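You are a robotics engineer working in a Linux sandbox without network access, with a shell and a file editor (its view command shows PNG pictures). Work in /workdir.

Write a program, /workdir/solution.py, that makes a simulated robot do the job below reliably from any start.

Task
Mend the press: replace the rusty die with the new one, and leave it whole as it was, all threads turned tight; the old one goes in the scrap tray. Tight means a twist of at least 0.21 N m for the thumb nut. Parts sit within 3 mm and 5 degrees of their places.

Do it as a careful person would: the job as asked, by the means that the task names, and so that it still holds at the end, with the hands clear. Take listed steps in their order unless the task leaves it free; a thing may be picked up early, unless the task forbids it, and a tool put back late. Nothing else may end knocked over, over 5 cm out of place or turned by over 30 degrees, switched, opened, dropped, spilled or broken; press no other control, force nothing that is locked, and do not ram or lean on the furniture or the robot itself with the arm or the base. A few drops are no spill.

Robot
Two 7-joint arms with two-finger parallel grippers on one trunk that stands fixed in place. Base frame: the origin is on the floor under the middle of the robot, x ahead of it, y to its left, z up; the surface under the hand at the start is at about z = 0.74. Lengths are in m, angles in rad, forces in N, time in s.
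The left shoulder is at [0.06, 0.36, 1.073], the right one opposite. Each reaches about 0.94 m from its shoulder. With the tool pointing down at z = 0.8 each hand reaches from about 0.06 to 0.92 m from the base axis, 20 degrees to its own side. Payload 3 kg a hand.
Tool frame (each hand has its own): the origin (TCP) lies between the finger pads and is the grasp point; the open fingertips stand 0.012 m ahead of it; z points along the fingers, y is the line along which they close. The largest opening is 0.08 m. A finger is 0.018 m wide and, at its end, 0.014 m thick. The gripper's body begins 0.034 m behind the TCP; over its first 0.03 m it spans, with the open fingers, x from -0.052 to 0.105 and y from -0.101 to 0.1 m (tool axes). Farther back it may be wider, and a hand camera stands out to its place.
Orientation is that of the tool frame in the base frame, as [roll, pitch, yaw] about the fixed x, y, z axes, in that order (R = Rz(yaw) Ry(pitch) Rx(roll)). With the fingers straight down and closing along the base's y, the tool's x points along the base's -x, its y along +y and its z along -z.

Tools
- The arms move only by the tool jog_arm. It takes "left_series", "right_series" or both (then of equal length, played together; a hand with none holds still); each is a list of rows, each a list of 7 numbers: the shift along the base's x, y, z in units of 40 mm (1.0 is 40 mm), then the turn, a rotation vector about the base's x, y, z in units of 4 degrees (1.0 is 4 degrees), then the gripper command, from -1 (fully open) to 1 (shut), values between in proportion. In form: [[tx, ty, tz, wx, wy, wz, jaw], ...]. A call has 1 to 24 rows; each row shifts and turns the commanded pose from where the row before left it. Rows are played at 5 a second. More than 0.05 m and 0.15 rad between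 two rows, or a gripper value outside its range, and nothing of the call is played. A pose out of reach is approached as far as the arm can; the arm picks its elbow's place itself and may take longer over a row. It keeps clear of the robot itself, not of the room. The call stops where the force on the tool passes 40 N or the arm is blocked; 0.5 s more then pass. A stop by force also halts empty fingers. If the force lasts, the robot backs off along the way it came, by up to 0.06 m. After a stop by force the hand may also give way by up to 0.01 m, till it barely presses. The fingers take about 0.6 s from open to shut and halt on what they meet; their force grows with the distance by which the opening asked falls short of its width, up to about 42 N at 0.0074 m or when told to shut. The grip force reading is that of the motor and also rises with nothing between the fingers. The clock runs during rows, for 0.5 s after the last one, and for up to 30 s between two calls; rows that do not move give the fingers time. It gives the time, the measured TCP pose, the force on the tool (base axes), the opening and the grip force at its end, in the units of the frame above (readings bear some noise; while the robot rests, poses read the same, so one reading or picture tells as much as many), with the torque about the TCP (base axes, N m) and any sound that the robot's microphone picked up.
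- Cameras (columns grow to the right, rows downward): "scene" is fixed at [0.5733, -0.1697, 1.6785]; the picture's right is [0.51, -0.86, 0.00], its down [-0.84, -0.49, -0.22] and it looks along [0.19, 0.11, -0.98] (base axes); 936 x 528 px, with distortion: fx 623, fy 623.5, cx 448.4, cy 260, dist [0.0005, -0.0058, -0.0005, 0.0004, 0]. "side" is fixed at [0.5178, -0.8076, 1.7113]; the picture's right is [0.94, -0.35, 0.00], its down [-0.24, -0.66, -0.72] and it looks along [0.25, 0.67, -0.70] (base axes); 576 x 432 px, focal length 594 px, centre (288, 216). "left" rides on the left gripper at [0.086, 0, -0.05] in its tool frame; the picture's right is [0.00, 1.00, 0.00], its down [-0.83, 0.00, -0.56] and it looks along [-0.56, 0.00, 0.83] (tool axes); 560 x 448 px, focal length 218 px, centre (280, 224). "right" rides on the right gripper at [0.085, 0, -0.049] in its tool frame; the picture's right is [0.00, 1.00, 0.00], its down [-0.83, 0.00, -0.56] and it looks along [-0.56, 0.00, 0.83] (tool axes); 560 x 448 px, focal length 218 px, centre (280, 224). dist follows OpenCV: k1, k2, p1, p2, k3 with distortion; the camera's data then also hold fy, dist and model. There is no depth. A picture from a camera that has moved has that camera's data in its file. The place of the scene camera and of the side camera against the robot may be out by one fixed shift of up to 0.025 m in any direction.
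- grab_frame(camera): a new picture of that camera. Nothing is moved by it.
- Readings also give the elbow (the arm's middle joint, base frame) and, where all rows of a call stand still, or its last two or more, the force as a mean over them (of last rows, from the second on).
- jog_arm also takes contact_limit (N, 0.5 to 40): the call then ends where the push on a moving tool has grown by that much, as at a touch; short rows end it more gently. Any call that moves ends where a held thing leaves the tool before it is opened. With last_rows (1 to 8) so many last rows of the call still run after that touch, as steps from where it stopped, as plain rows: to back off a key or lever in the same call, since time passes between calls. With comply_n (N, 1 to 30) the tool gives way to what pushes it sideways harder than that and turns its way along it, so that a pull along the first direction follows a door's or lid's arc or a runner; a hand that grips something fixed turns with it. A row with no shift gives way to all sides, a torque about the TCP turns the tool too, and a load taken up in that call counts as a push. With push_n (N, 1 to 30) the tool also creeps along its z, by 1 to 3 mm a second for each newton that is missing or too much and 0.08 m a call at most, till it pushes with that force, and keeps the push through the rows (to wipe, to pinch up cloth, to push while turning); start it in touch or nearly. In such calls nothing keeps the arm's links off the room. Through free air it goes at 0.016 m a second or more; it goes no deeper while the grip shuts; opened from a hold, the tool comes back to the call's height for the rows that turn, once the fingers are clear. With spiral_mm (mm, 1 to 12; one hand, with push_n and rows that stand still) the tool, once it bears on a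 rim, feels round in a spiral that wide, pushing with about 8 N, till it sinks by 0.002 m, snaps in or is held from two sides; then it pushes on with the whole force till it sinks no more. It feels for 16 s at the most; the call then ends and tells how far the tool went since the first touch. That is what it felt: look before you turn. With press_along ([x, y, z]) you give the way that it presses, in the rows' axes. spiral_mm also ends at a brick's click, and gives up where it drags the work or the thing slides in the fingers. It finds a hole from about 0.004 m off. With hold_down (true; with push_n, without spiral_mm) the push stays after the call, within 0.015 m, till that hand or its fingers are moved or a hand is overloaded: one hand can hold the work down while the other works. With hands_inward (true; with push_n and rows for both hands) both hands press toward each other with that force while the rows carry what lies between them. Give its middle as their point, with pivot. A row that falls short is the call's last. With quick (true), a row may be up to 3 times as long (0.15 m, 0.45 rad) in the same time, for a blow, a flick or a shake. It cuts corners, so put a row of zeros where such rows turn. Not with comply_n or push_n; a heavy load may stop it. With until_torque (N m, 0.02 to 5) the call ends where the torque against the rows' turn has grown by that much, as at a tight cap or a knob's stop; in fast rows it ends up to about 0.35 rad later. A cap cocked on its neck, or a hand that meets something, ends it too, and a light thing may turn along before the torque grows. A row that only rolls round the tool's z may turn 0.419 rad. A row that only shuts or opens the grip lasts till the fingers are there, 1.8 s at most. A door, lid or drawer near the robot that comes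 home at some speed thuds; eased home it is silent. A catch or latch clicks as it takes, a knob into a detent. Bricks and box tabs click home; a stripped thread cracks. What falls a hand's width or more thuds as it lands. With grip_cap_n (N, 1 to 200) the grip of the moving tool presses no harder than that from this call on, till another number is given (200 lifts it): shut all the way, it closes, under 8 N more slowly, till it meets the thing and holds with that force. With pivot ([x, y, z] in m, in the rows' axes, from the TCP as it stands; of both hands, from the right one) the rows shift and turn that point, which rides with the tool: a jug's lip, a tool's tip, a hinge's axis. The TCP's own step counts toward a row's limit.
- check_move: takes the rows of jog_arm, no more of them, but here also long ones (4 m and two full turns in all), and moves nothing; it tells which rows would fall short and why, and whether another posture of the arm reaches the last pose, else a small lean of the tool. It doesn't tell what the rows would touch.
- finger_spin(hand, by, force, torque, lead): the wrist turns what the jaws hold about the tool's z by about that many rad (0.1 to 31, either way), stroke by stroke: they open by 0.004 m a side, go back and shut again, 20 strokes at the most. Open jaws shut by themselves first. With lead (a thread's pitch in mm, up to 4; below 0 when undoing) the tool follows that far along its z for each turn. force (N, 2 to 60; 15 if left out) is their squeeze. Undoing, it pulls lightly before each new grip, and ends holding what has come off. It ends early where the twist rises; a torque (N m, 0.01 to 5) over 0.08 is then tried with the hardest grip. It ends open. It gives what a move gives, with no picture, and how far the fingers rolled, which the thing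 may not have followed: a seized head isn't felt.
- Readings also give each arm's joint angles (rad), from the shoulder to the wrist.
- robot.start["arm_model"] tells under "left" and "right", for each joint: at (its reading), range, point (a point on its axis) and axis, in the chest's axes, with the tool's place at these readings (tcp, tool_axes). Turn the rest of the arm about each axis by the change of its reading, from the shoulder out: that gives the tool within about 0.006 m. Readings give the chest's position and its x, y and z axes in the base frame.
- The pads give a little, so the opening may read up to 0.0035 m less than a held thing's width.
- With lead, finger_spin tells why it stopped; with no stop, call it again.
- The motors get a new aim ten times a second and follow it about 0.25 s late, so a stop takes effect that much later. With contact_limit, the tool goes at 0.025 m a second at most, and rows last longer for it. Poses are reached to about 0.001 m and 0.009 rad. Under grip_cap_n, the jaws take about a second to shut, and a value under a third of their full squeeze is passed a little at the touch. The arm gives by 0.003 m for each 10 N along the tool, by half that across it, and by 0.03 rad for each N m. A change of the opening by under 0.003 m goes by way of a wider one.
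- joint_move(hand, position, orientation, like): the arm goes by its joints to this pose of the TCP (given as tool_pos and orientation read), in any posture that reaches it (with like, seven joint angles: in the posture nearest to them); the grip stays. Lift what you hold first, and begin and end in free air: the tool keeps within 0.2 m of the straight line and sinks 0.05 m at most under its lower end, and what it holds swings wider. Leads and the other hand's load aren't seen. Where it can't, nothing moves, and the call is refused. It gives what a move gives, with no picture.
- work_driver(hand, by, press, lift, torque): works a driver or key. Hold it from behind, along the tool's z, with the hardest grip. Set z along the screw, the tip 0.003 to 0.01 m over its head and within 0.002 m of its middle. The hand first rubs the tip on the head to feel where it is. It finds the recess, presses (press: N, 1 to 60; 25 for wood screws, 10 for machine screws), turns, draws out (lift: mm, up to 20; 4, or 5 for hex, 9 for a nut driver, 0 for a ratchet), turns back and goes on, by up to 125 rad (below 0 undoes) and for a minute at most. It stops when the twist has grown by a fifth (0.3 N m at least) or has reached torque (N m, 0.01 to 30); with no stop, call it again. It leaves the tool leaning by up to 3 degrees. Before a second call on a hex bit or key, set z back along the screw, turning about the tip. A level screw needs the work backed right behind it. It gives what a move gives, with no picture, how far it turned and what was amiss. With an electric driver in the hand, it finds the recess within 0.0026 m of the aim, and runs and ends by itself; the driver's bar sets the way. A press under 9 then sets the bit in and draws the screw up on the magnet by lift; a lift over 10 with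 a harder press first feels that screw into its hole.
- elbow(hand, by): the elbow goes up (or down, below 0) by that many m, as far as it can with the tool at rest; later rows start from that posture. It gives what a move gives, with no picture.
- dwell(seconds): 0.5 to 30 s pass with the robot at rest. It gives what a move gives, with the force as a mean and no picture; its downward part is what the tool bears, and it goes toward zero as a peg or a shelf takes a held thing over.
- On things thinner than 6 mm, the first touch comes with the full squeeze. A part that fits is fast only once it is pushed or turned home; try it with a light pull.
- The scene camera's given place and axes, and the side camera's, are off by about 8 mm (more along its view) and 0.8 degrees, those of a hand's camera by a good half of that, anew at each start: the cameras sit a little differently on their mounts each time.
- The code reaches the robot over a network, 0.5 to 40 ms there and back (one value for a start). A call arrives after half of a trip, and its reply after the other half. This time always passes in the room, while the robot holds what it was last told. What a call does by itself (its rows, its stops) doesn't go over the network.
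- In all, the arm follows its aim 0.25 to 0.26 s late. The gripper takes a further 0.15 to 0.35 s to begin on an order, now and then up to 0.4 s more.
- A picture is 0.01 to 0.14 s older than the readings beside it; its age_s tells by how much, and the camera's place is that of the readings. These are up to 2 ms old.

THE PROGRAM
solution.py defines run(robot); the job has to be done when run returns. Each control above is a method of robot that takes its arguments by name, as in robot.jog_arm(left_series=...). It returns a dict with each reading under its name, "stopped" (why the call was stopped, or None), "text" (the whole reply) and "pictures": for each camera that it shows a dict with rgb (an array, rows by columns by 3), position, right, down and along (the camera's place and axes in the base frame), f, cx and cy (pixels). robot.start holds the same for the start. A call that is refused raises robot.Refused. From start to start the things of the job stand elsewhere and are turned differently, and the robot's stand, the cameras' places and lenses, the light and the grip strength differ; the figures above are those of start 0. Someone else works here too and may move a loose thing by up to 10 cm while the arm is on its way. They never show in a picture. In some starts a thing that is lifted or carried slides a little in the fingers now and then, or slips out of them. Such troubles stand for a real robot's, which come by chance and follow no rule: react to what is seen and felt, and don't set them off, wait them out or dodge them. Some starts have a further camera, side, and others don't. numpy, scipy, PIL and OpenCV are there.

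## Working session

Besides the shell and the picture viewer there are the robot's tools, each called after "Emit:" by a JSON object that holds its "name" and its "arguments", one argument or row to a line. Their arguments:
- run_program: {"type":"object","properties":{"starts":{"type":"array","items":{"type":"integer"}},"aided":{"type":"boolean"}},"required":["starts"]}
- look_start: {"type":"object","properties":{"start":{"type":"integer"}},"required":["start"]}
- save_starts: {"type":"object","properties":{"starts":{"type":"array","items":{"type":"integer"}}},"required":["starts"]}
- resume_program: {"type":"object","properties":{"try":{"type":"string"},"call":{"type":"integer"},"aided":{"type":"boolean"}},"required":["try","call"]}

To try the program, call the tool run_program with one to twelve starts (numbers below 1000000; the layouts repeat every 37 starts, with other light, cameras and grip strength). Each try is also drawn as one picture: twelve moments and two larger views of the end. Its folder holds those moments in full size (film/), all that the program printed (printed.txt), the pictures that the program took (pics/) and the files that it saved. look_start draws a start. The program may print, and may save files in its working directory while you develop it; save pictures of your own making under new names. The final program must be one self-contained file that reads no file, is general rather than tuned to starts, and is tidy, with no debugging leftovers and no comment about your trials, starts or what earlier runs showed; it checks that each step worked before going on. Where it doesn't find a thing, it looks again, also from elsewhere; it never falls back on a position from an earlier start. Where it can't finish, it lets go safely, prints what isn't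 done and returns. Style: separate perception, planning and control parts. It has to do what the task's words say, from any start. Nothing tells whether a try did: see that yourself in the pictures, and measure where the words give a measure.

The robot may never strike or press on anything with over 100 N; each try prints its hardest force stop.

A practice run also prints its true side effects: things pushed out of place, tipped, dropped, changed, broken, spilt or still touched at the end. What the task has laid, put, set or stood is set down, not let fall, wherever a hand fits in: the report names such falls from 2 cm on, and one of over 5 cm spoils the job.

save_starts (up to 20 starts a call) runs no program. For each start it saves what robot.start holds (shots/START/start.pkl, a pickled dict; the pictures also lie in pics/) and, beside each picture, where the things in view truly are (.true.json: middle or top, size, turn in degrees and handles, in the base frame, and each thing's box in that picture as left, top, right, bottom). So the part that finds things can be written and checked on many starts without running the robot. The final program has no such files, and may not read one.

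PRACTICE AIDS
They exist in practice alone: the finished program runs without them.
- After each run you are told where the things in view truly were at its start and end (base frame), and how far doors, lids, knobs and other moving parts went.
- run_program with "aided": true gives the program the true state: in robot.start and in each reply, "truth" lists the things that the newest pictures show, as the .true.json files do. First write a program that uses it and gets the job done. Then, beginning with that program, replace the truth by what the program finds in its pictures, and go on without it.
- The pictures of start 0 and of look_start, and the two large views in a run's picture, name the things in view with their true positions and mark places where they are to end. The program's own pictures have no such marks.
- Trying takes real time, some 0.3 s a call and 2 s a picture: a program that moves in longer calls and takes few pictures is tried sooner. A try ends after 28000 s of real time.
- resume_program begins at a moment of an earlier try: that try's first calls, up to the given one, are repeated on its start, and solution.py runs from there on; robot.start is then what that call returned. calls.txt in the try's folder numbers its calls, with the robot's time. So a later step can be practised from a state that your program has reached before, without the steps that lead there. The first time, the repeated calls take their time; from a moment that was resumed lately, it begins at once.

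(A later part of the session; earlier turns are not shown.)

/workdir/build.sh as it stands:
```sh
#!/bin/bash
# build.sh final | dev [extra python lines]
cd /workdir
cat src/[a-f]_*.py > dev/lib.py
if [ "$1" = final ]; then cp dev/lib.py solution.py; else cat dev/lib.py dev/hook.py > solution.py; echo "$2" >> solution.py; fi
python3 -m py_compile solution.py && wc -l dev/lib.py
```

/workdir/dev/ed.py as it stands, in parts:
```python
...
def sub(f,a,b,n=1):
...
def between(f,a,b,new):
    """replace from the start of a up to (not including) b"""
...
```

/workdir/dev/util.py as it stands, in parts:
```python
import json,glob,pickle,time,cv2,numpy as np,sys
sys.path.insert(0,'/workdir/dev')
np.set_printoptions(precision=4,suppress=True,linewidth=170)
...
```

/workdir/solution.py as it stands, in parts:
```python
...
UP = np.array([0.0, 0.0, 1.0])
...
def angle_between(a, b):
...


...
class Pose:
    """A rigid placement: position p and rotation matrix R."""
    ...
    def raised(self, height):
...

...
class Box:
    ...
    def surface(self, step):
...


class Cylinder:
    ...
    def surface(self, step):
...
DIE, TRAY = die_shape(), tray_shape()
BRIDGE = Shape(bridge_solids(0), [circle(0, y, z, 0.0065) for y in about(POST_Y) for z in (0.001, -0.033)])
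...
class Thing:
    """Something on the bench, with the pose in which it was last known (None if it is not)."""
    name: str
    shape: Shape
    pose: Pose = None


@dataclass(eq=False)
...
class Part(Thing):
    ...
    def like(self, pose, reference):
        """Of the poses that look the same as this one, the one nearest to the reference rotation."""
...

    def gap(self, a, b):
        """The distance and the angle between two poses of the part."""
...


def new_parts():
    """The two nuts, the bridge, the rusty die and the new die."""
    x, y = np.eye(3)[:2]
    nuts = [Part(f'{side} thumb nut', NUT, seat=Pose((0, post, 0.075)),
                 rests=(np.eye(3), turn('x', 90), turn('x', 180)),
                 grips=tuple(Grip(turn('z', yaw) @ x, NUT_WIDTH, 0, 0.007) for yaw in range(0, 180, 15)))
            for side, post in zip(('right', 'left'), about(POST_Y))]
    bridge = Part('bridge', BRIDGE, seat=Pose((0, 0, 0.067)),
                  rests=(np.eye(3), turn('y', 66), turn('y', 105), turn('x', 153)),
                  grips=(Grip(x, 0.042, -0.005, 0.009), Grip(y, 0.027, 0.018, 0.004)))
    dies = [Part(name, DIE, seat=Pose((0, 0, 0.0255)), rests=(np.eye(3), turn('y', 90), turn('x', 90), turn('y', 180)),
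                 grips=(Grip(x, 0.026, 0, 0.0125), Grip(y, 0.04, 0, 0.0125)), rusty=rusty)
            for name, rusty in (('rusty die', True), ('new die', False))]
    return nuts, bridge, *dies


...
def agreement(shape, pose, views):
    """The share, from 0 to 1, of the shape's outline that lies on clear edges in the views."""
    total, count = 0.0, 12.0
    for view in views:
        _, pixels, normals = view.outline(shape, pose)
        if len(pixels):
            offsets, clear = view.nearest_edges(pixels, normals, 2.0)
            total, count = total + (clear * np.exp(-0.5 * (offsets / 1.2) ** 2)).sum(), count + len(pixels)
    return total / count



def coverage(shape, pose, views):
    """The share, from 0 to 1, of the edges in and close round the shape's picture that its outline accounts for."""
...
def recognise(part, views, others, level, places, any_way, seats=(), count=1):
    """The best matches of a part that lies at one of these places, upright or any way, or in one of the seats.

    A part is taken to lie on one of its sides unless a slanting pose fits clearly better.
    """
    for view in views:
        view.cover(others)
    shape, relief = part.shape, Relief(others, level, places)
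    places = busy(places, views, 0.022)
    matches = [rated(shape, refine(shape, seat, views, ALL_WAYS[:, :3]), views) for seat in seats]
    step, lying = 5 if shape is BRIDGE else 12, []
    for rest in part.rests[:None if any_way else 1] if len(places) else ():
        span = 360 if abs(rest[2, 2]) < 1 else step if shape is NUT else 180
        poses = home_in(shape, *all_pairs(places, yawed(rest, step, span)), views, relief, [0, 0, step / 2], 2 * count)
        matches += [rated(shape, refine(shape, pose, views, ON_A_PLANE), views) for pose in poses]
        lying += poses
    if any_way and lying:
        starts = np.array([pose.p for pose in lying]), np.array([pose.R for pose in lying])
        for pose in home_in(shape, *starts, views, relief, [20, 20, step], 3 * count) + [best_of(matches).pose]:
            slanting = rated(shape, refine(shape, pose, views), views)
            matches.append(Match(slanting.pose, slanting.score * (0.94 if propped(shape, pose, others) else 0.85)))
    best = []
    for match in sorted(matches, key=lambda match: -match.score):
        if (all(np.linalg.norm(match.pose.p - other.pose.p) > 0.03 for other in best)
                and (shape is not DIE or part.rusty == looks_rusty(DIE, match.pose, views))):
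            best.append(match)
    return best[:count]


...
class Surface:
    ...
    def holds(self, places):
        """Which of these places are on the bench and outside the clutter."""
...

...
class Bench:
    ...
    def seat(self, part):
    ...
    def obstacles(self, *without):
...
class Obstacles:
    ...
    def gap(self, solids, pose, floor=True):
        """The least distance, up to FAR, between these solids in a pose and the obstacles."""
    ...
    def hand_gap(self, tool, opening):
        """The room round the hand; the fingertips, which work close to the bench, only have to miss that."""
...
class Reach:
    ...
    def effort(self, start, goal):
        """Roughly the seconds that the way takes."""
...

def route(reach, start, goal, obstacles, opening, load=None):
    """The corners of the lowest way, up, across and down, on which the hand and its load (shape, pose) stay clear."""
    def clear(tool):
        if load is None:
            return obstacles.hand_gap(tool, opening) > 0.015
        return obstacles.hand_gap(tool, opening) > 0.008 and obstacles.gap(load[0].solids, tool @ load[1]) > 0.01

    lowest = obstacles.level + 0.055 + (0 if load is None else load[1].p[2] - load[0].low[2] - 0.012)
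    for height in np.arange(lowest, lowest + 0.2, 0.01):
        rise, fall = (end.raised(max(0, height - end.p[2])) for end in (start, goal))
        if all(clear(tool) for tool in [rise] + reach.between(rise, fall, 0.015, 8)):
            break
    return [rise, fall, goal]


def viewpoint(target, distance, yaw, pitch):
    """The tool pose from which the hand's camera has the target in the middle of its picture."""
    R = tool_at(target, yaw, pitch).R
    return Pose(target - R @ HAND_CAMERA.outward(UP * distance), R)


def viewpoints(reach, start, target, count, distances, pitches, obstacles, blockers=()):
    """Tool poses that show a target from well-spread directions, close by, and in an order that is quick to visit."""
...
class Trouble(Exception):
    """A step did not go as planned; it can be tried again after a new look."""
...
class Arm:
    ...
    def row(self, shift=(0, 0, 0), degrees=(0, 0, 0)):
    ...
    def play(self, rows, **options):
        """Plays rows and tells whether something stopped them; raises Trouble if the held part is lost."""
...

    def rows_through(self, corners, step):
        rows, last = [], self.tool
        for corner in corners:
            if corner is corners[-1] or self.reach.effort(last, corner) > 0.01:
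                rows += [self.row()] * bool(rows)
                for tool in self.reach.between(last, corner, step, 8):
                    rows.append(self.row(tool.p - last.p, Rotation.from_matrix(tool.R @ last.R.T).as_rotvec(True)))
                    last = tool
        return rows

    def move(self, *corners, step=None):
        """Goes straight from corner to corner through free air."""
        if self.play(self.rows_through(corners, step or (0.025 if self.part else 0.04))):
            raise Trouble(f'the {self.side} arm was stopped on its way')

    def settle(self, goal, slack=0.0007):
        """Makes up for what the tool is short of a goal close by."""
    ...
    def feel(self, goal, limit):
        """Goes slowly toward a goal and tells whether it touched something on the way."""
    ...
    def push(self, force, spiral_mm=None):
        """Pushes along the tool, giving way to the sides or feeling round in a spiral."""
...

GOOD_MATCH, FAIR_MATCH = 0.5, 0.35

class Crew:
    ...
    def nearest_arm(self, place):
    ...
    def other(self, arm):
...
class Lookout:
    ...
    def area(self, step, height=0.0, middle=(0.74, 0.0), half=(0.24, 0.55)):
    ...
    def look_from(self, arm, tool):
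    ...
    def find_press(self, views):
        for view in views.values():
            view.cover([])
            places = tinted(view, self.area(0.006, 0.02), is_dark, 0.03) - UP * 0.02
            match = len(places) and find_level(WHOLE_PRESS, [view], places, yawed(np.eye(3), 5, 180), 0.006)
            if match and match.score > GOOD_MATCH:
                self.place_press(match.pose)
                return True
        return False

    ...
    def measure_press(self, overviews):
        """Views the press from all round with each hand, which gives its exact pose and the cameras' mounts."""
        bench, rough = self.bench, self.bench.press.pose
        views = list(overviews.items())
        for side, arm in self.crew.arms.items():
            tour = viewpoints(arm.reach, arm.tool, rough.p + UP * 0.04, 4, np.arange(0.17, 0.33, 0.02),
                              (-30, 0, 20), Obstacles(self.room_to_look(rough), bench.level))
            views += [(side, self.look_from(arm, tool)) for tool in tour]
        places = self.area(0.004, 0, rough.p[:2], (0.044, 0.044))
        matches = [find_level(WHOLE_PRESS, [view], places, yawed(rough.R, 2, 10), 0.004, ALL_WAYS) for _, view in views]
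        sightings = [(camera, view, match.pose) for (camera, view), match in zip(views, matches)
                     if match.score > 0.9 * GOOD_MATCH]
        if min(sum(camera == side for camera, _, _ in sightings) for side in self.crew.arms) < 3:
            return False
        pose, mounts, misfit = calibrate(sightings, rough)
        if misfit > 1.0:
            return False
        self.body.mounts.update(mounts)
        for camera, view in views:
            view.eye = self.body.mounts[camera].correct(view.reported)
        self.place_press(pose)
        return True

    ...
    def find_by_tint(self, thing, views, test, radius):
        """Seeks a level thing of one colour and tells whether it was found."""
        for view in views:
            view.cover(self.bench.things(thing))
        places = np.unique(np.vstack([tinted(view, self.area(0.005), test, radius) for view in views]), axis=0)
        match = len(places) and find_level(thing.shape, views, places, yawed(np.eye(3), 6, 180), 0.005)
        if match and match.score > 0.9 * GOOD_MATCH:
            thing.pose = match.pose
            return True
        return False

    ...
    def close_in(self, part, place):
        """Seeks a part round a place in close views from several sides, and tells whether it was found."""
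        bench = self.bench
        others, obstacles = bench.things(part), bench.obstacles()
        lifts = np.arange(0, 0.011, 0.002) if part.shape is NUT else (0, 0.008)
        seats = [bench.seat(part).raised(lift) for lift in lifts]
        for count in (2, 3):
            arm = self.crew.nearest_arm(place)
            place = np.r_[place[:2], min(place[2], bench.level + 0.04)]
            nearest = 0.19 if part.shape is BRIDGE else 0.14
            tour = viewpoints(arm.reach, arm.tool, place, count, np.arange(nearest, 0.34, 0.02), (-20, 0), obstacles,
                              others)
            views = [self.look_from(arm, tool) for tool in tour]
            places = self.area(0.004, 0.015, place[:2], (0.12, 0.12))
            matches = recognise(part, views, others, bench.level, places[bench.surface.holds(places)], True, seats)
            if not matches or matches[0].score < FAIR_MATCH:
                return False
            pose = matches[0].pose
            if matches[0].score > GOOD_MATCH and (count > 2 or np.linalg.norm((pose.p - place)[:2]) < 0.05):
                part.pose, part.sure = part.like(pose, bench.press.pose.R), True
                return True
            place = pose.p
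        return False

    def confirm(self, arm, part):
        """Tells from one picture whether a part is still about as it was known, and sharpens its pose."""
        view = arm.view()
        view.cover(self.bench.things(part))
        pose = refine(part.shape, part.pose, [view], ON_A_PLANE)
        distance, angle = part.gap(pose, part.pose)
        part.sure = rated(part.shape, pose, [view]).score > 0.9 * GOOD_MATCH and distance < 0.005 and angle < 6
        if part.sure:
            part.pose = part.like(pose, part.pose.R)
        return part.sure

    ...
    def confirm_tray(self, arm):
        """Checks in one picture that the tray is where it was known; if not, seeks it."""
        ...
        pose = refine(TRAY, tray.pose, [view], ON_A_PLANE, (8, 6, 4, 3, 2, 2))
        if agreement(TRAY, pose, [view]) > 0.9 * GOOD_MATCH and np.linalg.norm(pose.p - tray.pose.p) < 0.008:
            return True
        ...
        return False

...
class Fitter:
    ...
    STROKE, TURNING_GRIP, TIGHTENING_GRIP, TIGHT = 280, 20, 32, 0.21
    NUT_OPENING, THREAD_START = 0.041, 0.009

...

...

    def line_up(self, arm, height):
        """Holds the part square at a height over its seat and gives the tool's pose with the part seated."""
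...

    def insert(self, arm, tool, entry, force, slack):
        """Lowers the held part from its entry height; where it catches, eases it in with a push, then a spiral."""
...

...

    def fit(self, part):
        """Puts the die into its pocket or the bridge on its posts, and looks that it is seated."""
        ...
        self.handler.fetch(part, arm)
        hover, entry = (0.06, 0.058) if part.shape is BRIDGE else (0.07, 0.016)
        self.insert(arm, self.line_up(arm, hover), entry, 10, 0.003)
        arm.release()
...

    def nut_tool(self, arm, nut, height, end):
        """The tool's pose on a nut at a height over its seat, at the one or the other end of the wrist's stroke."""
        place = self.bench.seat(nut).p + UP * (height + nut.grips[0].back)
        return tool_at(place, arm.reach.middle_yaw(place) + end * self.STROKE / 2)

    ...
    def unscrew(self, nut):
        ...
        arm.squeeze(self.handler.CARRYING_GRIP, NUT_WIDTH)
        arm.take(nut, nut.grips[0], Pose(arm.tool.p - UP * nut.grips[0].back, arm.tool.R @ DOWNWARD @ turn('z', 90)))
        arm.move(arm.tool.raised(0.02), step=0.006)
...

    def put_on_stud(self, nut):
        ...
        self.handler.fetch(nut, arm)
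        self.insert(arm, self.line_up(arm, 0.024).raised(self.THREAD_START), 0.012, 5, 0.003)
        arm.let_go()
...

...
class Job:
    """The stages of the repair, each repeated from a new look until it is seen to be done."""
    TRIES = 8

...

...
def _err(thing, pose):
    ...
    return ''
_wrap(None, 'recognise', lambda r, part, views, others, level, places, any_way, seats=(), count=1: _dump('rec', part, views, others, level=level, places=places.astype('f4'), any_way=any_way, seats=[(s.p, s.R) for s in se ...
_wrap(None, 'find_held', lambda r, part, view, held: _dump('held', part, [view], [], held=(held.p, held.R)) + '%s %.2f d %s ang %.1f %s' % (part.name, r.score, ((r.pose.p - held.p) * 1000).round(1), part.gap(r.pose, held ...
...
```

```bash
cd /workdir && ls runs | tail -12; cat dev/lg.sh dev/mv.sh dev/ed.py; dev/mv.sh $(ls -d runs/019*start7 | xargs basename) 280 292
```

```text
014_start12
015_start1
016_start1
017_start1
018_start1
018_start12
019_start10
019_start2
019_start3
019_start4
019_start7
019_start9
#!/bin/bash
# lg.sh RUN [from] [to] : compact log
grep -v 'find_level' /workdir/runs/$1/log.txt | awk -F'[][ ]' -v a=${2:-0} -v b=${3:-99999} '$2>=a && $2<=b' | sed -e 's/ yaw 0.0 (true tilt 0)//; s/(true tilt/(tt/; s/the commanded pose.*//; s/ thumb nut/ nut/g; s/  */ /g; s/\[ /[/g' | cut -c1-${W:-190}
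#!/bin/bash
awk -F'[][ ]' -v a=$2 -v b=$3 '$2>=a && $2<=b' /workdir/runs/$1/moves.txt | sed -e 's/; the commanded pose.*//; s/jog_arm //; s/stopped in row/stop/; s/ (right hand)//; s/ (left hand)//; s/the force on the tool changed by as much as was asked/touch/' | cut -c1-${W:-230}
import sys
def sub(f,a,b,n=1):
    f='/workdir/'+f; s=open(f).read()
    assert s.count(a)>=1, 'NOT FOUND in %s: %s'%(f,a[:70])
    assert n==0 or s.count(a)==n, 'COUNT %d in %s: %s'%(s.count(a),f,a[:70])
    open(f,'w').write(s.replace(a,b))
def between(f,a,b,new):
    """replace from the start of a up to (not including) b"""
    f='/workdir/'+f; s=open(f).read(); i=s.index(a); j=s.index(b,i+1) if b else len(s)
    open(f,'w').write(s[:i]+new+s[j:])
A,B,C,D,E,F=('src/'+n+'.py' for n in ('a_geometry','b_vision','c_search','d_planning','e_control','f_job'))
H='dev/hook.py'
[281 509.9] r 17  [0.4218, -0.4808, 1.0298] [0.9, -0.7, -0.3] [0.0, 0.01, 0.04] 0.0801 0.1 
[282 513.3] l 14  [0.6448, 0.2886, 0.802] [-0.2, 0.1, -0.6] [0.0, 0.04, -0.02] 0.0422 0.0 
[284 514.3] l 2  [0.6401, 0.2886, 0.7799] [-0.2, 0.5, -0.1] [0.0, 0.0, 0.01] 0.0422 0.0 
[285 515.0] l 1  [0.641, 0.2882, 0.78] [-0.4, 0.6, 0.1] [0.01, 0.03, 0.0] 0.0422 0.1 
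[286 517.2] l 7 {'contact_limit': 5} [0.64, 0.288, 0.7526] [0.3, 0.1, -0.2] [0.0, 0.03, -0.02] 0.0422 0.2 stops so far: 1, the hardest at 40 N | stop 7: the force on the tool passed its limit at 40 N (the readings are from after t
[287 517.9] l 1  [0.6407, 0.2876, 0.7525] [-1.1, 0.5, 2.9] [-0.03, -0.09, 0.0] 0.0419 0.0 stops so far: 1, the hardest at 40 N
[288 519.6] l 1 {'grip_cap_n': 40} [0.6405, 0.2874, 0.7524] [0.3, -0.6, 0.0] [-0.04, -0.03, 0.01] 0.0294 41.3 stops so far: 1, the hardest at 40 N
[289 520.9] l 4  [0.6404, 0.2877, 0.7821] [-0.3, -0.5, -1.5] [0.01, -0.01, 0.0] 0.0294 40.6 stops so far: 1, the hardest at 40 N
[290 524.9] l 16  [0.7695, 0.0943, 0.8426] [-0.2, 0.0, -0.3] [0.02, -0.02, 0.01] 0.0294 41.1 stops so far: 1, the hardest at 40 N
[292 525.8] l 1  [0.7691, 0.0919, 0.8426] [0.3, -0.7, -0.4] [-0.01, 0.0, 0.02] 0.0294 41.1 stops so far: 1, the hardest at 40 N
```

```bash
cd /workdir && cat > /tmp/e.py <<'EOF'
import sys; sys.path.insert(0,'/workdir/dev')
from ed import *
# thresholds
sub(F,"GOOD_MATCH, FAIR_MATCH = 0.5, 0.35","GOOD_MATCH, FAIR_MATCH = 0.45, 0.33")
sub(F,"if match and match.score > GOOD_MATCH:\n                self.place_press","if match and match.score > 1.1 * GOOD_MATCH:\n                self.place_press")
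sub(F,"                     if match.score > 0.9 * GOOD_MATCH]","                     if match.score > GOOD_MATCH]")
sub(F,"if match and match.score > 0.9 * GOOD_MATCH:","if match and match.score > GOOD_MATCH:")
sub(F,"if agreement(TRAY, pose, [view]) > 0.9 * GOOD_MATCH and","if agreement(TRAY, pose, [view]) > GOOD_MATCH and")
sub(B,"""    pose: Pose
    score: float
""",'''    """A pose with its score, and the score of the best clearly different pose at the same place."""
    pose: Pose
    score: float
    rival: float = 0.0
''')
sub(B,"    return total / count\n\n\n\ndef coverage","    return total / count\n\n\ndef coverage")
sub(C,"""            best.append(match)
    return best[:count]""","""            match.rival = max([other.score for other in matches for distance, angle in [part.gap(other.pose, match.pose)]
                               if distance < 0.03 and angle > 25], default=0.0)
            best.append(match)
    return best[:count]""")
between(F,"        for count in (2, 3):\n            arm = self.crew.nearest_arm(place)","    def confirm(self","""        for count in (2, 3, 5):
            arm = self.crew.nearest_arm(place)
            place = np.r_[place[:2], min(place[2], bench.level + 0.04)]
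            distances = np.arange(0.19 if part.shape is BRIDGE else 0.14, 0.34, 0.02)
            tour = viewpoints(arm.reach, arm.tool, place, count, distances, (-20, 0, 15), obstacles, others)
            views = [self.look_from(arm, tool) for tool in tour]
            places = self.area(0.004, 0.015, place[:2], (0.12, 0.12))
            matches = recognise(part, views, others, bench.level, places[bench.surface.holds(places)], True, seats)
            if not matches or matches[0].score < FAIR_MATCH:
                return False
            best = matches[0]
            if np.linalg.norm((best.pose.p - place)[:2]) < 0.02 * count + 0.01 and (
                    best.score > max(GOOD_MATCH, 1.1 * best.rival) if count < 5 else best.score > 0.9 * GOOD_MATCH):
                part.pose, part.sure = part.like(best.pose, bench.press.pose.R), True
                return True
            place = best.pose.p
        return False

""")
# insertion
between(F,"    def insert(self","    def fit(self",'''    def insert(self, arm, tool, entry, force, caught):
        """Lowers the held part from its entry height and pushes it home; caught higher up, it feels its way in."""
        def short():
            return arm.tool.p[2] - tool.p[2]

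        arm.settle(tool.raised(entry))
        touched = arm.feel(tool.raised(-0.012), 0.8 * force)
        for spiral_mm, slack in ((None, 0.003), (4, caught), (None, caught)):
            if short() > slack:
                arm.push(force, spiral_mm)
        if short() > caught or not touched:
            raise Trouble(f'the {arm.part.name} does not go into its place')

''')
sub(F,"""        hover, entry = (0.06, 0.058) if part.shape is BRIDGE else (0.07, 0.016)
        self.insert(arm, self.line_up(arm, hover), entry, 10, 0.003)""","""        hover, entry, caught = (0.06, 0.058, 0.012) if part.shape is BRIDGE else (0.07, 0.016, 0.0055)
        self.insert(arm, self.line_up(arm, hover), entry, 10, caught)""")
sub(F,"0.012, 5, 0.003)","0.012, 5, 0.0045)")
# route
between(D,"def route(","def viewpoint(",'''def route(reach, start, goal, obstacles, opening, load=None):
    """Poses along a way that is no higher than the hand and its load (shape, pose) need to stay clear."""
    def clear(tool):
        if load is None:
            return obstacles.hand_gap(tool, opening) > 0.015
        return obstacles.hand_gap(tool, opening) > 0.008 and obstacles.gap(load[0].solids, tool @ load[1]) > 0.01

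    lowest = obstacles.level + 0.055 + (0 if load is None else load[1].p[2] - load[0].low[2] - 0.012)
    first, last = (end.raised(max(0, lowest - end.p[2])) for end in (start, goal))
    way = [first] + reach.between(first, last, 0.025 if load else 0.035, 8)
    lifts = np.arange(0, 0.2, 0.01)
    needs = ndimage.maximum_filter1d([next((lift for lift in lifts if clear(tool.raised(lift))), lifts[-1])
                                      for tool in way], 3)
    needs = np.minimum(np.maximum.accumulate(needs), np.maximum.accumulate(needs[::-1])[::-1])
    return [tool.raised(need) for tool, need in zip(way, needs)] + [goal]


''')
between(E,"    def rows_through(","    def move(",'''    def rows_through(self, poses, step):
        """Rows from the tool's pose through these poses, with a rest at each sharp corner."""
        rows, last, heading = [], self.tool, np.zeros(3)
        for pose in poses:
            if pose is poses[-1] or self.reach.effort(last, pose) > 0.01:
                rows += [self.row()] * bool(angle_between(heading, pose.p - last.p) > 50)
                heading = pose.p - last.p
                for tool in self.reach.between(last, pose, step, 8.1):
                    rows.append(self.row(tool.p - last.p, Rotation.from_matrix(tool.R @ last.R.T).as_rotvec(True)))
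                    last = tool
        return rows

''')
sub(E,'''    def move(self, *corners, step=None):
        """Goes straight from corner to corner through free air."""
        if self.play(self.rows_through(corners, step or (0.025 if self.part else 0.04))):''','''    def move(self, *poses, step=None):
        """Goes straight from pose to pose through free air."""
        if self.play(self.rows_through(poses, step or (0.03 if self.part else 0.045))):''')
# nut grasp a little higher
sub(A,"NUT_WIDTH, 0, 0.007) for yaw","NUT_WIDTH, 0, 0.0085) for yaw")
sub(F,"place = self.bench.seat(nut).p + UP * (height + nut.grips[0].back)","place = self.bench.seat(nut).p + UP * (height + self.TURNING_BACK)")
sub(F,"Pose(arm.tool.p - UP * nut.grips[0].back,","Pose(arm.tool.p - UP * self.TURNING_BACK,")
sub(F,"NUT_OPENING, THREAD_START = 0.041, 0.009","NUT_OPENING, TURNING_BACK, THREAD_START = 0.041, 0.007, 0.009")
sub(F,"    TRIES = 8","    TRIES = 12")
sub(H,"'%.2f %s' % (m.score, _err(part, m.pose))","'%.2f/%.2f %s' % (m.score, m.rival, _err(part, m.pose))")
EOF
python3 /tmp/e.py && ./build.sh dev "" && grep -n "angle_between(heading" solution.py
```

```text
1871 dev/lib.py
1211:                rows += [self.row()] * bool(angle_between(heading, pose.p - last.p) > 50)
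```

Emit:
{"name": "run_program", "arguments": {
  "starts": [0,31,5,24,13,6,22,28,35,8,23,26],
  "aided": true
}}

```text
start 0: the program ran to its end; ended at 380 s after 211 calls; force stops 0; side effects: none; picture: runs/020_start0/film.png
truly, at the start (base frame, m): new die middle [0.838, -0.216, 0.758], turned -125.0 degrees; punch bridge middle [0.768, -0.115, 0.807], turned -90.0 degrees; thumb nut middle [0.768, -0.057, 0.815], turned -90.0 degrees; thumb nut middle [0.768, -0.173, 0.815], turned -90.0 degrees; rusty die middle [0.768, -0.115, 0.765], turned -90.0 degrees; former scrap top [0.828, 0.155, 0.744], turned -90.0 degrees; scrap tray middle [0.828, 0.155, 0.756], turned -90.0 degrees; kitting block middle [0.818, -0.365, 0.749], turned -90.0 degrees
truly, at the end (base frame, m): new die middle [0.838, -0.216, 0.758], turned -125.0 degrees; punch bridge middle [0.639, -0.109, 0.773], turned -90.0 degrees; thumb nut middle [0.638, -0.26, 0.747], turned -147.0 degrees; thumb nut middle [0.639, -0.371, 0.747], turned -154.0 degrees; rusty die middle [0.828, 0.156, 0.757], turned -90.0 degrees; former scrap top [0.828, 0.155, 0.744], turned -90.0 degrees
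Stopped, because the new die lies where no hand can take it. Not done: fit the new die; put the bridge back; screw the right thumb nut on tight; screw the left thumb nut on tight.

start 31: the program ran to its end; ended at 690 s after 396 calls; force stops 0; side effects: none; picture: runs/020_start31/film.png
truly, at the start (base frame, m): new die middle [0.837, -0.037, 0.76], turned -35.0 degrees; punch bridge middle [0.768, -0.115, 0.807], turned -90.0 degrees; thumb nut middle [0.768, -0.057, 0.815], turned -90.0 degrees; thumb nut middle [0.768, -0.173, 0.815], turned -90.0 degrees; rusty die middle [0.768, -0.115, 0.765], turned -90.0 degrees; former scrap top [0.828, 0.155, 0.744], turned -90.0 degrees; scrap tray middle [0.828, 0.155, 0.756], turned -90.0 degrees
truly, at the end (base frame, m): new die middle [0.768, -0.115, 0.765], turned -90.0 degrees; punch bridge middle [0.768, -0.115, 0.807], turned -90.0 degrees; thumb nut middle [0.768, -0.057, 0.815], turned -2.0 degrees; thumb nut middle [0.768, -0.173, 0.815], turned -159.0 degrees; rusty die middle [0.829, 0.153, 0.757], turned -90.0 degrees; former scrap top [0.828, 0.155, 0.744], turned -90.0 degrees
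Trouble: the right thumb nut slipped out of the fingers.
Trouble: the new die is not where it was.
Done: the new die is in, both nuts are tight, and the rusty die is in the scrap tray.

start 5: the program ran to its end; ended at 498 s after 267 calls; force stops 0; side effects: none; picture: runs/020_start5/film.png
truly, at the start (base frame, m): new die middle [0.862, 0.002, 0.753], turned 91.0 degrees; punch bridge middle [0.768, -0.065, 0.807], turned -90.0 degrees; thumb nut middle [0.768, -0.007, 0.815], turned -90.0 degrees; thumb nut middle [0.768, -0.123, 0.815], turned -90.0 degrees; rusty die middle [0.768, -0.065, 0.765], turned -90.0 degrees; former scrap top [0.828, 0.205, 0.744], turned -90.0 degrees; scrap tray middle [0.828, 0.205, 0.756], turned -90.0 degrees
truly, at the end (base frame, m): new die middle [0.768, -0.065, 0.765], turned 90.0 degrees; punch bridge middle [0.768, -0.065, 0.807], turned -90.0 degrees; thumb nut middle [0.638, -0.208, 0.747], turned -152.0 degrees; thumb nut middle [0.894, -0.011, 0.754], turned -101.0 degrees; rusty die middle [0.827, 0.206, 0.757], turned -90.0 degrees; former scrap top [0.828, 0.205, 0.744], turned -90.0 degrees
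Trouble: the right thumb nut slipped out of the fingers.
Trouble: the bridge slipped out of the fingers.
Trouble: the new die is not where it was.
Stopped, because the right thumb nut lies where no hand can take it. Not done: screw the right thumb nut on tight; screw the left thumb nut on tight.

start 24: the program ran to its end; ended at 649 s after 377 calls; force stops 0; side effects: none; picture: runs/020_start24/film.png
truly, at the start (base frame, m): new die middle [0.841, -0.222, 0.753], turned -4.0 degrees; punch bridge middle [0.768, -0.215, 0.807], turned -90.0 degrees; thumb nut middle [0.768, -0.157, 0.815], turned -90.0 degrees; thumb nut middle [0.768, -0.273, 0.815], turned -90.0 degrees; rusty die middle [0.768, -0.215, 0.765], turned -90.0 degrees; former scrap top [0.828, 0.055, 0.744], turned -90.0 degrees
truly, at the end (base frame, m): new die middle [0.768, -0.215, 0.765], turned -90.0 degrees; punch bridge middle [0.768, -0.215, 0.807], turned -90.0 degrees; thumb nut middle [0.768, -0.157, 0.815], turned -102.0 degrees; thumb nut middle [0.768, -0.273, 0.815], turned -102.0 degrees; rusty die middle [0.828, 0.09, 0.757], turned -49.0 degrees; former scrap top [0.828, 0.055, 0.744], turned -90.0 degrees
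Done: the new die is in, both nuts are tight, and the rusty die is in the scrap tray.

start 13: the program ran to its end; ended at 661 s after 374 calls; force stops 0; side effects: none; picture: runs/020_start13/film.png
truly, at the start (base frame, m): new die middle [0.859, -0.068, 0.753], turned -164.0 degrees; punch bridge middle [0.768, 0.035, 0.807], turned -90.0 degrees; thumb nut middle [0.768, 0.093, 0.815], turned -90.0 degrees; thumb nut middle [0.768, -0.023, 0.815], turned -90.0 degrees; rusty die middle [0.768, 0.035, 0.765], turned -90.0 degrees; former scrap top [0.828, 0.305, 0.744], turned -90.0 degrees; kitting block middle [0.818, -0.215, 0.749], turned -90.0 degrees
truly, at the end (base frame, m): new die middle [0.768, 0.035, 0.765], turned 90.0 degrees; punch bridge middle [0.768, 0.035, 0.807], turned -90.0 degrees; thumb nut middle [0.768, 0.093, 0.815], turned -153.0 degrees; thumb nut middle [0.768, -0.023, 0.815], turned 1.0 degrees; rusty die middle [0.827, 0.304, 0.757], turned -90.0 degrees; former scrap top [0.828, 0.305, 0.744], turned -90.0 degrees
Done: the new die is in, both nuts are tight, and the rusty die is in the scrap tray.

start 6: the program ran to its end; ended at 641 s after 373 calls; force stops 0; side effects: none; picture: runs/020_start6/film.png
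truly, at the start (base frame, m): new die middle [0.876, -0.146, 0.753], turned 53.0 degrees; punch bridge middle [0.768, -0.115, 0.807], turned -90.0 degrees; thumb nut middle [0.768, -0.057, 0.815], turned -90.0 degrees; thumb nut middle [0.768, -0.173, 0.815], turned -90.0 degrees; rusty die middle [0.768, -0.115, 0.765], turned -90.0 degrees; former scrap top [0.828, 0.155, 0.744], turned -90.0 degrees
truly, at the end (base frame, m): new die middle [0.768, -0.115, 0.765], turned 90.0 degrees; punch bridge middle [0.768, -0.116, 0.807], turned -90.0 degrees; thumb nut middle [0.768, -0.057, 0.815], turned -112.0 degrees; thumb nut middle [0.768, -0.173, 0.815], turned -10.0 degrees; rusty die middle [0.828, 0.154, 0.757], turned -15.0 degrees; former scrap top [0.828, 0.155, 0.744], turned -90.0 degrees
Done: the new die is in, both nuts are tight, and the rusty die is in the scrap tray.

start 22: the program ran to its end; ended at 831 s after 542 calls; force stops 0; side effects: none; picture: runs/020_start22/film.png
truly, at the start (base frame, m): new die middle [0.9, -0.315, 0.753], turned -160.0 degrees; punch bridge middle [0.768, -0.015, 0.807], turned -90.0 degrees; thumb nut middle [0.768, 0.043, 0.815], turned -90.0 degrees; thumb nut middle [0.768, -0.073, 0.815], turned -90.0 degrees; rusty die middle [0.768, -0.015, 0.765], turned -90.0 degrees; former scrap top [0.828, 0.255, 0.744], turned -90.0 degrees; kitting block middle [0.818, -0.265, 0.749], turned -90.0 degrees; scrap tray middle [0.828, 0.255, 0.756], turned -90.0 degrees
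truly, at the end (base frame, m): new die middle [0.768, -0.016, 0.765], turned -90.0 degrees; punch bridge middle [0.768, -0.015, 0.807], turned -90.0 degrees; thumb nut middle [0.638, 0.261, 0.747], turned -157.0 degrees; thumb nut middle [0.768, -0.073, 0.815], turned -113.0 degrees; rusty die middle [0.827, 0.255, 0.757], turned -90.0 degrees; former scrap top [0.828, 0.255, 0.744], turned -90.0 degrees
Trouble: the left arm does not reach its goal.
Trouble: the left arm does not reach its goal.
Trouble: the left arm does not reach its goal.
Trouble: the left arm does not reach its goal.
Trouble: the left arm does not reach its goal.
Trouble: the left arm does not reach its goal.
Trouble: the left arm does not reach its goal.
Trouble: the left arm does not reach its goal.
Trouble: the left arm does not reach its goal.
Trouble: the left arm does not reach its goal.
Trouble: the left arm does not reach its goal.
Trouble: the left arm does not reach its goal.
Stopped, because the same stage went wrong again and again. Not done: screw the left thumb nut on tight.

start 28: the program ran to its end; ended at 385 s after 204 calls; force stops 0; side effects: none; picture: runs/020_start28/film.png
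truly, at the start (base frame, m): new die middle [0.878, -0.184, 0.753], turned 57.0 degrees; punch bridge middle [0.768, -0.015, 0.807], turned -90.0 degrees; thumb nut middle [0.768, 0.043, 0.815], turned -90.0 degrees; thumb nut middle [0.768, -0.073, 0.815], turned -90.0 degrees; rusty die middle [0.768, -0.015, 0.765], turned -90.0 degrees; former scrap top [0.828, 0.255, 0.744], turned -90.0 degrees; scrap tray middle [0.828, 0.255, 0.756], turned -90.0 degrees
truly, at the end (base frame, m): new die middle [0.921, -0.115, 0.753], turned 57.0 degrees; punch bridge middle [0.64, -0.099, 0.773], turned -90.0 degrees; thumb nut middle [0.639, 0.242, 0.747], turned -64.0 degrees; thumb nut middle [0.64, -0.27, 0.747], turned -141.0 degrees; rusty die middle [0.827, 0.256, 0.757], turned -90.0 degrees; former scrap top [0.828, 0.255, 0.744], turned -90.0 degrees
Stopped, because the new die lies where no hand can take it. Not done: fit the new die; put the bridge back; screw the right thumb nut on tight; screw the left thumb nut on tight.

start 35: the program ran to its end; ended at 755 s after 398 calls; force stops 0; side effects: none; picture: runs/020_start35/film.png
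truly, at the start (base frame, m): new die middle [0.825, -0.153, 0.771], turned 55.0 degrees; punch bridge middle [0.768, 0.035, 0.807], turned -90.0 degrees; thumb nut middle [0.768, 0.093, 0.815], turned -90.0 degrees; thumb nut middle [0.768, -0.023, 0.815], turned -90.0 degrees; rusty die middle [0.768, 0.035, 0.765], turned -90.0 degrees; former scrap top [0.828, 0.305, 0.744], turned -90.0 degrees; kitting block middle [0.849, -0.117, 0.749], turned -73.0 degrees; scrap tray middle [0.828, 0.305, 0.756], turned -90.0 degrees
truly, at the end (base frame, m): new die middle [0.768, 0.035, 0.765], turned 90.0 degrees; punch bridge middle [0.768, 0.035, 0.807], turned -90.0 degrees; thumb nut middle [0.768, 0.093, 0.815], turned -9.0 degrees; thumb nut middle [0.768, -0.023, 0.815], turned -12.0 degrees; rusty die middle [0.828, 0.305, 0.757], turned -90.0 degrees; former scrap top [0.828, 0.305, 0.744], turned -90.0 degrees
Trouble: the new die slipped out of the fingers.
Trouble: the bridge slipped out of the fingers.
Trouble: the bridge is not where it was.
Done: the new die is in, both nuts are tight, and the rusty die is in the scrap tray.

start 8: the program ran to its end; ended at 749 s after 433 calls; force stops 0; side effects: none; picture: runs/020_start8/film.png
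truly, at the start (base frame, m): new die middle [0.8, -0.148, 0.753], turned 13.0 degrees; punch bridge middle [0.768, -0.015, 0.807], turned -90.0 degrees; thumb nut middle [0.768, 0.043, 0.815], turned -90.0 degrees; thumb nut middle [0.768, -0.073, 0.815], turned -90.0 degrees; rusty die middle [0.768, -0.015, 0.765], turned -90.0 degrees; former scrap top [0.828, 0.255, 0.744], turned -90.0 degrees; kitting block middle [0.818, -0.265, 0.749], turned -90.0 degrees
truly, at the end (base frame, m): new die middle [0.768, -0.015, 0.765], turned -90.0 degrees; punch bridge middle [0.768, -0.015, 0.807], turned -90.0 degrees; thumb nut middle [0.768, 0.043, 0.815], turned -5.0 degrees; thumb nut middle [0.768, -0.073, 0.815], turned -2.0 degrees; rusty die middle [0.827, 0.257, 0.757], turned -83.0 degrees; former scrap top [0.828, 0.255, 0.744], turned -90.0 degrees
Trouble: the rusty die slipped out of the fingers.
Trouble: the rusty die slipped out of the fingers.
Done: the new die is in, both nuts are tight, and the rusty die is in the scrap tray.

start 23: the program ran to its end; ended at 376 s after 214 calls; force stops 0; side effects: none; picture: runs/020_start23/film.png
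truly, at the start (base frame, m): new die middle [0.753, -0.173, 0.753], turned -145.0 degrees; punch bridge middle [0.768, -0.015, 0.807], turned -90.0 degrees; thumb nut middle [0.768, 0.043, 0.815], turned -90.0 degrees; thumb nut middle [0.768, -0.073, 0.815], turned -90.0 degrees; rusty die middle [0.768, -0.015, 0.765], turned -90.0 degrees; former scrap top [0.828, 0.255, 0.744], turned -90.0 degrees; scrap tray middle [0.828, 0.255, 0.756], turned -90.0 degrees
truly, at the end (base frame, m): new die middle [0.753, -0.173, 0.753], turned -145.0 degrees; punch bridge middle [0.768, -0.015, 0.807], turned -90.0 degrees; thumb nut middle [0.768, 0.043, 0.815], turned -90.0 degrees; thumb nut middle [0.64, -0.271, 0.747], turned -39.0 degrees; rusty die middle [0.768, -0.015, 0.765], turned -90.0 degrees; former scrap top [0.828, 0.255, 0.744], turned -90.0 degrees
Trouble: the left arm does not reach its goal.
Trouble: the left arm does not reach its goal.
Trouble: the left arm does not reach its goal.
Trouble: the left arm does not reach its goal.
Trouble: the left arm does not reach its goal.
Trouble: the left arm does not reach its goal.
Trouble: the left arm does not reach its goal.
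Trouble: the left arm does not reach its goal.
Trouble: the left arm does not reach its goal.
Trouble: the left arm does not reach its goal.
Trouble: the left arm does not reach its goal.
Trouble: the left arm does not reach its goal.
Stopped, because the same stage went wrong again and again. Not done: take the left thumb nut off; take the bridge off; put the rusty die in the scrap tray; fit the new die; put the bridge back; screw the right thumb nut on tight; screw the left thumb nut on tight.

start 26: the program ran to its end; ended at 623 s after 326 calls; force stops 0; side effects: none; picture: runs/020_start26/film.png
truly, at the start (base frame, m): new die middle [0.675, 0.032, 0.753], turned -33.0 degrees; punch bridge middle [0.768, -0.015, 0.807], turned -90.0 degrees; thumb nut middle [0.768, 0.043, 0.815], turned -90.0 degrees; thumb nut middle [0.768, -0.073, 0.815], turned -90.0 degrees; rusty die middle [0.768, -0.015, 0.765], turned -90.0 degrees; former scrap top [0.828, 0.255, 0.744], turned -90.0 degrees; kitting block middle [0.818, -0.265, 0.749], turned -90.0 degrees
truly, at the end (base frame, m): new die middle [0.768, -0.015, 0.765], turned 90.0 degrees; punch bridge middle [0.768, -0.015, 0.807], turned -90.0 degrees; thumb nut middle [0.639, 0.239, 0.747], turned 176.0 degrees; thumb nut middle [0.714, -0.187, 0.755], turned 171.0 degrees; rusty die middle [0.831, 0.254, 0.757], turned -90.0 degrees; former scrap top [0.828, 0.255, 0.744], turned -90.0 degrees
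Trouble: the right thumb nut slipped out of the fingers.
Stopped, because the right thumb nut lies where no hand can take it. Not done: screw the right thumb nut on tight; screw the left thumb nut on tight.
```

```bash
cd /workdir && dev/lg.sh 020_start23 100 130 | head -20; dev/mv.sh 020_start23 106 126; grep -n "out of reach\|short" runs/020_start23/moves.txt | head -5
```

```text
[100 204s] placing right nut [0.6379 -0.27 0.7545] att [0. -0. 187.] tilt 0 
[102 207s] find_held right nut 0.55 d [0. 0.6 0.1] ang 0.0 [0.6383 -0.2707 0.7778] yaw -82.6 tilt 0.2 ERR [-1.7 0.3 -0.2] 
[106 212s] ===== take_off ['left nut'] real 247
[110 224s] NOTE jog_arm {} left hand out of reach, approached as far as the arm can: row 3 (row 3: joint 1 at its end (1 is at the shoulder); short by 0.021 m and 0.122 rad)
[111 225s] NOTE jog_arm {} left hand out of reach, approached as far as the arm can: row 1 (row 1: joint 1 at its end (1 is at the shoulder); short by 0.013 m and 0.07 rad)
[112 226s] NOTE jog_arm {} left hand out of reach, approached as far as the arm can: row 1 (row 1: joint 1 at its end (1 is at the shoulder); short by 0.013 m and 0.07 rad)
[113 226s] NOTE jog_arm {} left hand out of reach, approached as far as the arm can: row 1 (row 1: joint 1 at its end (1 is at the shoulder); short by 0.013 m and 0.07 rad)
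[113 227s] PRINT Trouble: the left arm does not reach its goal.
[117 230s] NOTE jog_arm {} left hand out of reach, approached as far as the arm can: row 10 (row 10: joint 1 at its end (1 is at the shoulder); short by 0.003 m and 0.122 rad)
[118 233s] recognise left nut [116, 118] 0.58/0.34 [0.7678 0.0427 0.8148] yaw 0.0 tilt 0.0 ERR [-0.2 -0.3 -0.2] (1.8s)
[119 233s] NOTE jog_arm {} left hand out of reach, approached as far as the arm can: row 1 (row 1: joint 1 at its end (1 is at the shoulder); short by 0.005 m and 0.07 rad)
[120 236s] NOTE jog_arm {} left hand out of reach, approached as far as the arm can: row 1 (row 1: joint 1 at its end (1 is at the shoulder); short by 0.002 m and 0.087 rad)
[121 237s] NOTE jog_arm {} left hand out of reach, approached as far as the arm can: row 1 (row 1: joint 1 at its end (1 is at the shoulder); short by 0.002 m and 0.105 rad)
[122 238s] NOTE jog_arm {} left hand out of reach, approached as far as the arm can: row 1 (row 1: joint 1 at its end (1 is at the shoulder); short by 0.002 m and 0.087 rad)
[122 238s] PRINT Trouble: the left arm does not reach its goal.
[124 240s] NOTE jog_arm {} left hand out of reach, approached as far as the arm can: row 1 (row 1: joint 1 at its end (1 is at the shoulder); short by 0.016 m and 0.105 rad)
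[127 244s] recognise left nut [125, 127] 0.65/0.42 [0.7682 0.0427 0.8151] yaw 0.0 tilt 0.0 ERR [0.2 -0.3 0.1] (1.9s)
[128 244s] NOTE jog_arm {} left hand out of reach, approached as far as the arm can: row 12 (row 12: joint 1 at its end (1 is at the shoulder); short by 0.002 m and 0.087 rad)
[129 249s] NOTE jog_arm {} left hand out of reach, approached as far as the arm can: row 1 (row 1: joint 1 at its end (1 is at the shoulder); short by 0.002 m and 0.105 rad)
[130 250s] NOTE jog_arm {} left hand out of reach, approached as far as the arm can: row 1 (row 1: joint 1 at its end (1 is at the shoulder); short by 0.003 m and 0.105 rad)
[106 212.2] r 4  [0.6389, -0.2704, 0.7998] [0.5, -0.9, 0.9] [0.0, -0.01, -0.04] 0.0425 0.0 
[107 217.7] r 24  [0.4207, -0.4815, 1.0287] [-0.2, 0.1, 0.8] [-0.04, -0.02, 0.0] 0.0802 0.0 
[108 218.4] r 1  [0.4206, -0.4818, 1.0287] [-0.5, -0.3, -0.1] [0.01, 0.02, -0.01] 0.0802 0.0 
[109 223.9] l 24  [0.7284, 0.0912, 0.8792] [-0.2, -1.5, 0.4] [0.06, 0.01, 0.02] 0.0414 0.0 
[110 225.1] l 5  [0.7533, 0.0608, 0.8666] [0.7, -0.3, 0.1] [-0.01, -0.02, 0.04] 0.0414 0.0 left hand out of reach, approached as far as the arm can: row 3 (row 3: joint 1 at its end (1 is at the shoulder); short by 0.021 m and 0.1
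[111 225.8] l 2  [0.7535, 0.061, 0.8666] [0.2, -0.7, 0.2] [-0.02, -0.02, -0.03] 0.0414 0.0 left hand out of reach, approached as far as the arm can: row 1 (row 1: joint 1 at its end (1 is at the shoulder); short by 0.013 m and 0.0
[112 226.5] l 2  [0.7533, 0.0609, 0.8654] [0.1, 0.0, 0.3] [0.0, 0.01, 0.0] 0.0414 0.1 left hand out of reach, approached as far as the arm can: row 1 (row 1: joint 1 at its end (1 is at the shoulder); short by 0.013 m and 0.07 rad
[113 227.2] l 2  [0.7547, 0.061, 0.8656] [-0.5, -0.1, -0.1] [0.0, 0.03, -0.02] 0.0414 0.0 left hand out of reach, approached as far as the arm can: row 1 (row 1: joint 1 at its end (1 is at the shoulder); short by 0.013 m and 0.07
[114 228.9] l 5  [0.7555, 0.0629, 0.9056] [1.0, 0.3, 0.9] [0.01, -0.01, 0.02] 0.0414 0.1 
[115 230.4] l 4  [0.7405, 0.0535, 0.8401] [0.0, 0.5, -0.3] [0.01, -0.03, -0.03] 0.0799 0.1 
[117 233.0] l 13  [0.7571, 0.0436, 0.8645] [1.0, 0.5, 0.8] [-0.02, 0.02, 0.0] 0.0799 0.1 left hand out of reach, approached as far as the arm can: row 10 (row 10: joint 1 at its end (1 is at the shoulder); short by 0.003 m and 0.1
[119 236.1] l 12  [0.7581, 0.0459, 0.8694] [0.1, -0.1, -0.6] [0.0, 0.0, 0.0] 0.0409 0.0 left hand out of reach, approached as far as the arm can: row 1 (row 1: joint 1 at its end (1 is at the shoulder); short by 0.005 m and 0.07 r
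[120 236.8] l 8  [0.7587, 0.0471, 0.868] [0.3, 0.1, 0.4] [0.0, 0.04, 0.0] 0.0409 0.0 left hand out of reach, approached as far as the arm can: row 1 (row 1: joint 1 at its end (1 is at the shoulder); short by 0.002 m and 0.087 rad
[121 237.5] l 8  [0.7593, 0.0479, 0.8682] [-0.3, -1.2, -0.3] [0.04, -0.03, 0.01] 0.0409 0.0 left hand out of reach, approached as far as the arm can: row 1 (row 1: joint 1 at its end (1 is at the shoulder); short by 0.002 m and 0.
[122 238.3] l 8  [0.7591, 0.0477, 0.867] [-0.6, 0.2, 0.2] [0.02, -0.02, 0.05] 0.0409 0.0 left hand out of reach, approached as far as the arm can: row 1 (row 1: joint 1 at its end (1 is at the shoulder); short by 0.002 m and 0.087
[123 239.9] l 5  [0.7594, 0.0485, 0.9077] [1.0, 0.7, -0.1] [-0.04, 0.03, 0.01] 0.0409 0.0 
[124 241.4] l 5  [0.7595, 0.0486, 0.9076] [0.6, -0.2, -0.9] [0.02, 0.02, 0.0] 0.0797 0.1 left hand out of reach, approached as far as the arm can: row 1 (row 1: joint 1 at its end (1 is at the shoulder); short by 0.016 m and 0.105
[126 244.4] l 12  [0.7625, 0.0531, 0.8455] [0.3, 0.2, 0.3] [-0.03, -0.02, -0.01] 0.0797 0.1 
85:[110 225.1] jog_arm l 5  [0.7533, 0.0608, 0.8666] [0.7, -0.3, 0.1] [-0.01, -0.02, 0.04] 0.0414 0.0 left hand out of reach, approached as far as the arm can: row 3 (row 3: joint 1 at its end (1 is at the shoulder); short by 0.021 m and 0.122 rad)
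86:[111 225.8] jog_arm l 2  [0.7535, 0.061, 0.8666] [0.2, -0.7, 0.2] [-0.02, -0.02, -0.03] 0.0414 0.0 left hand out of reach, approached as far as the arm can: row 1 (row 1: joint 1 at its end (1 is at the shoulder); short by 0.013 m and 0.07 rad)
87:[112 226.5] jog_arm l 2  [0.7533, 0.0609, 0.8654] [0.1, 0.0, 0.3] [0.0, 0.01, 0.0] 0.0414 0.1 left hand out of reach, approached as far as the arm can: row 1 (row 1: joint 1 at its end (1 is at the shoulder); short by 0.013 m and 0.07 rad)
88:[113 227.2] jog_arm l 2  [0.7547, 0.061, 0.8656] [-0.5, -0.1, -0.1] [0.0, 0.03, -0.02] 0.0414 0.0 left hand out of reach, approached as far as the arm can: row 1 (row 1: joint 1 at its end (1 is at the shoulder); short by 0.013 m and 0.07 rad)
91:[117 233.0] jog_arm l 13  [0.7571, 0.0436, 0.8645] [1.0, 0.5, 0.8] [-0.02, 0.02, 0.0] 0.0799 0.1 left hand out of reach, approached as far as the arm can: row 10 (row 10: joint 1 at its end (1 is at the shoulder); short by 0.003 m and 0.122 rad)
```

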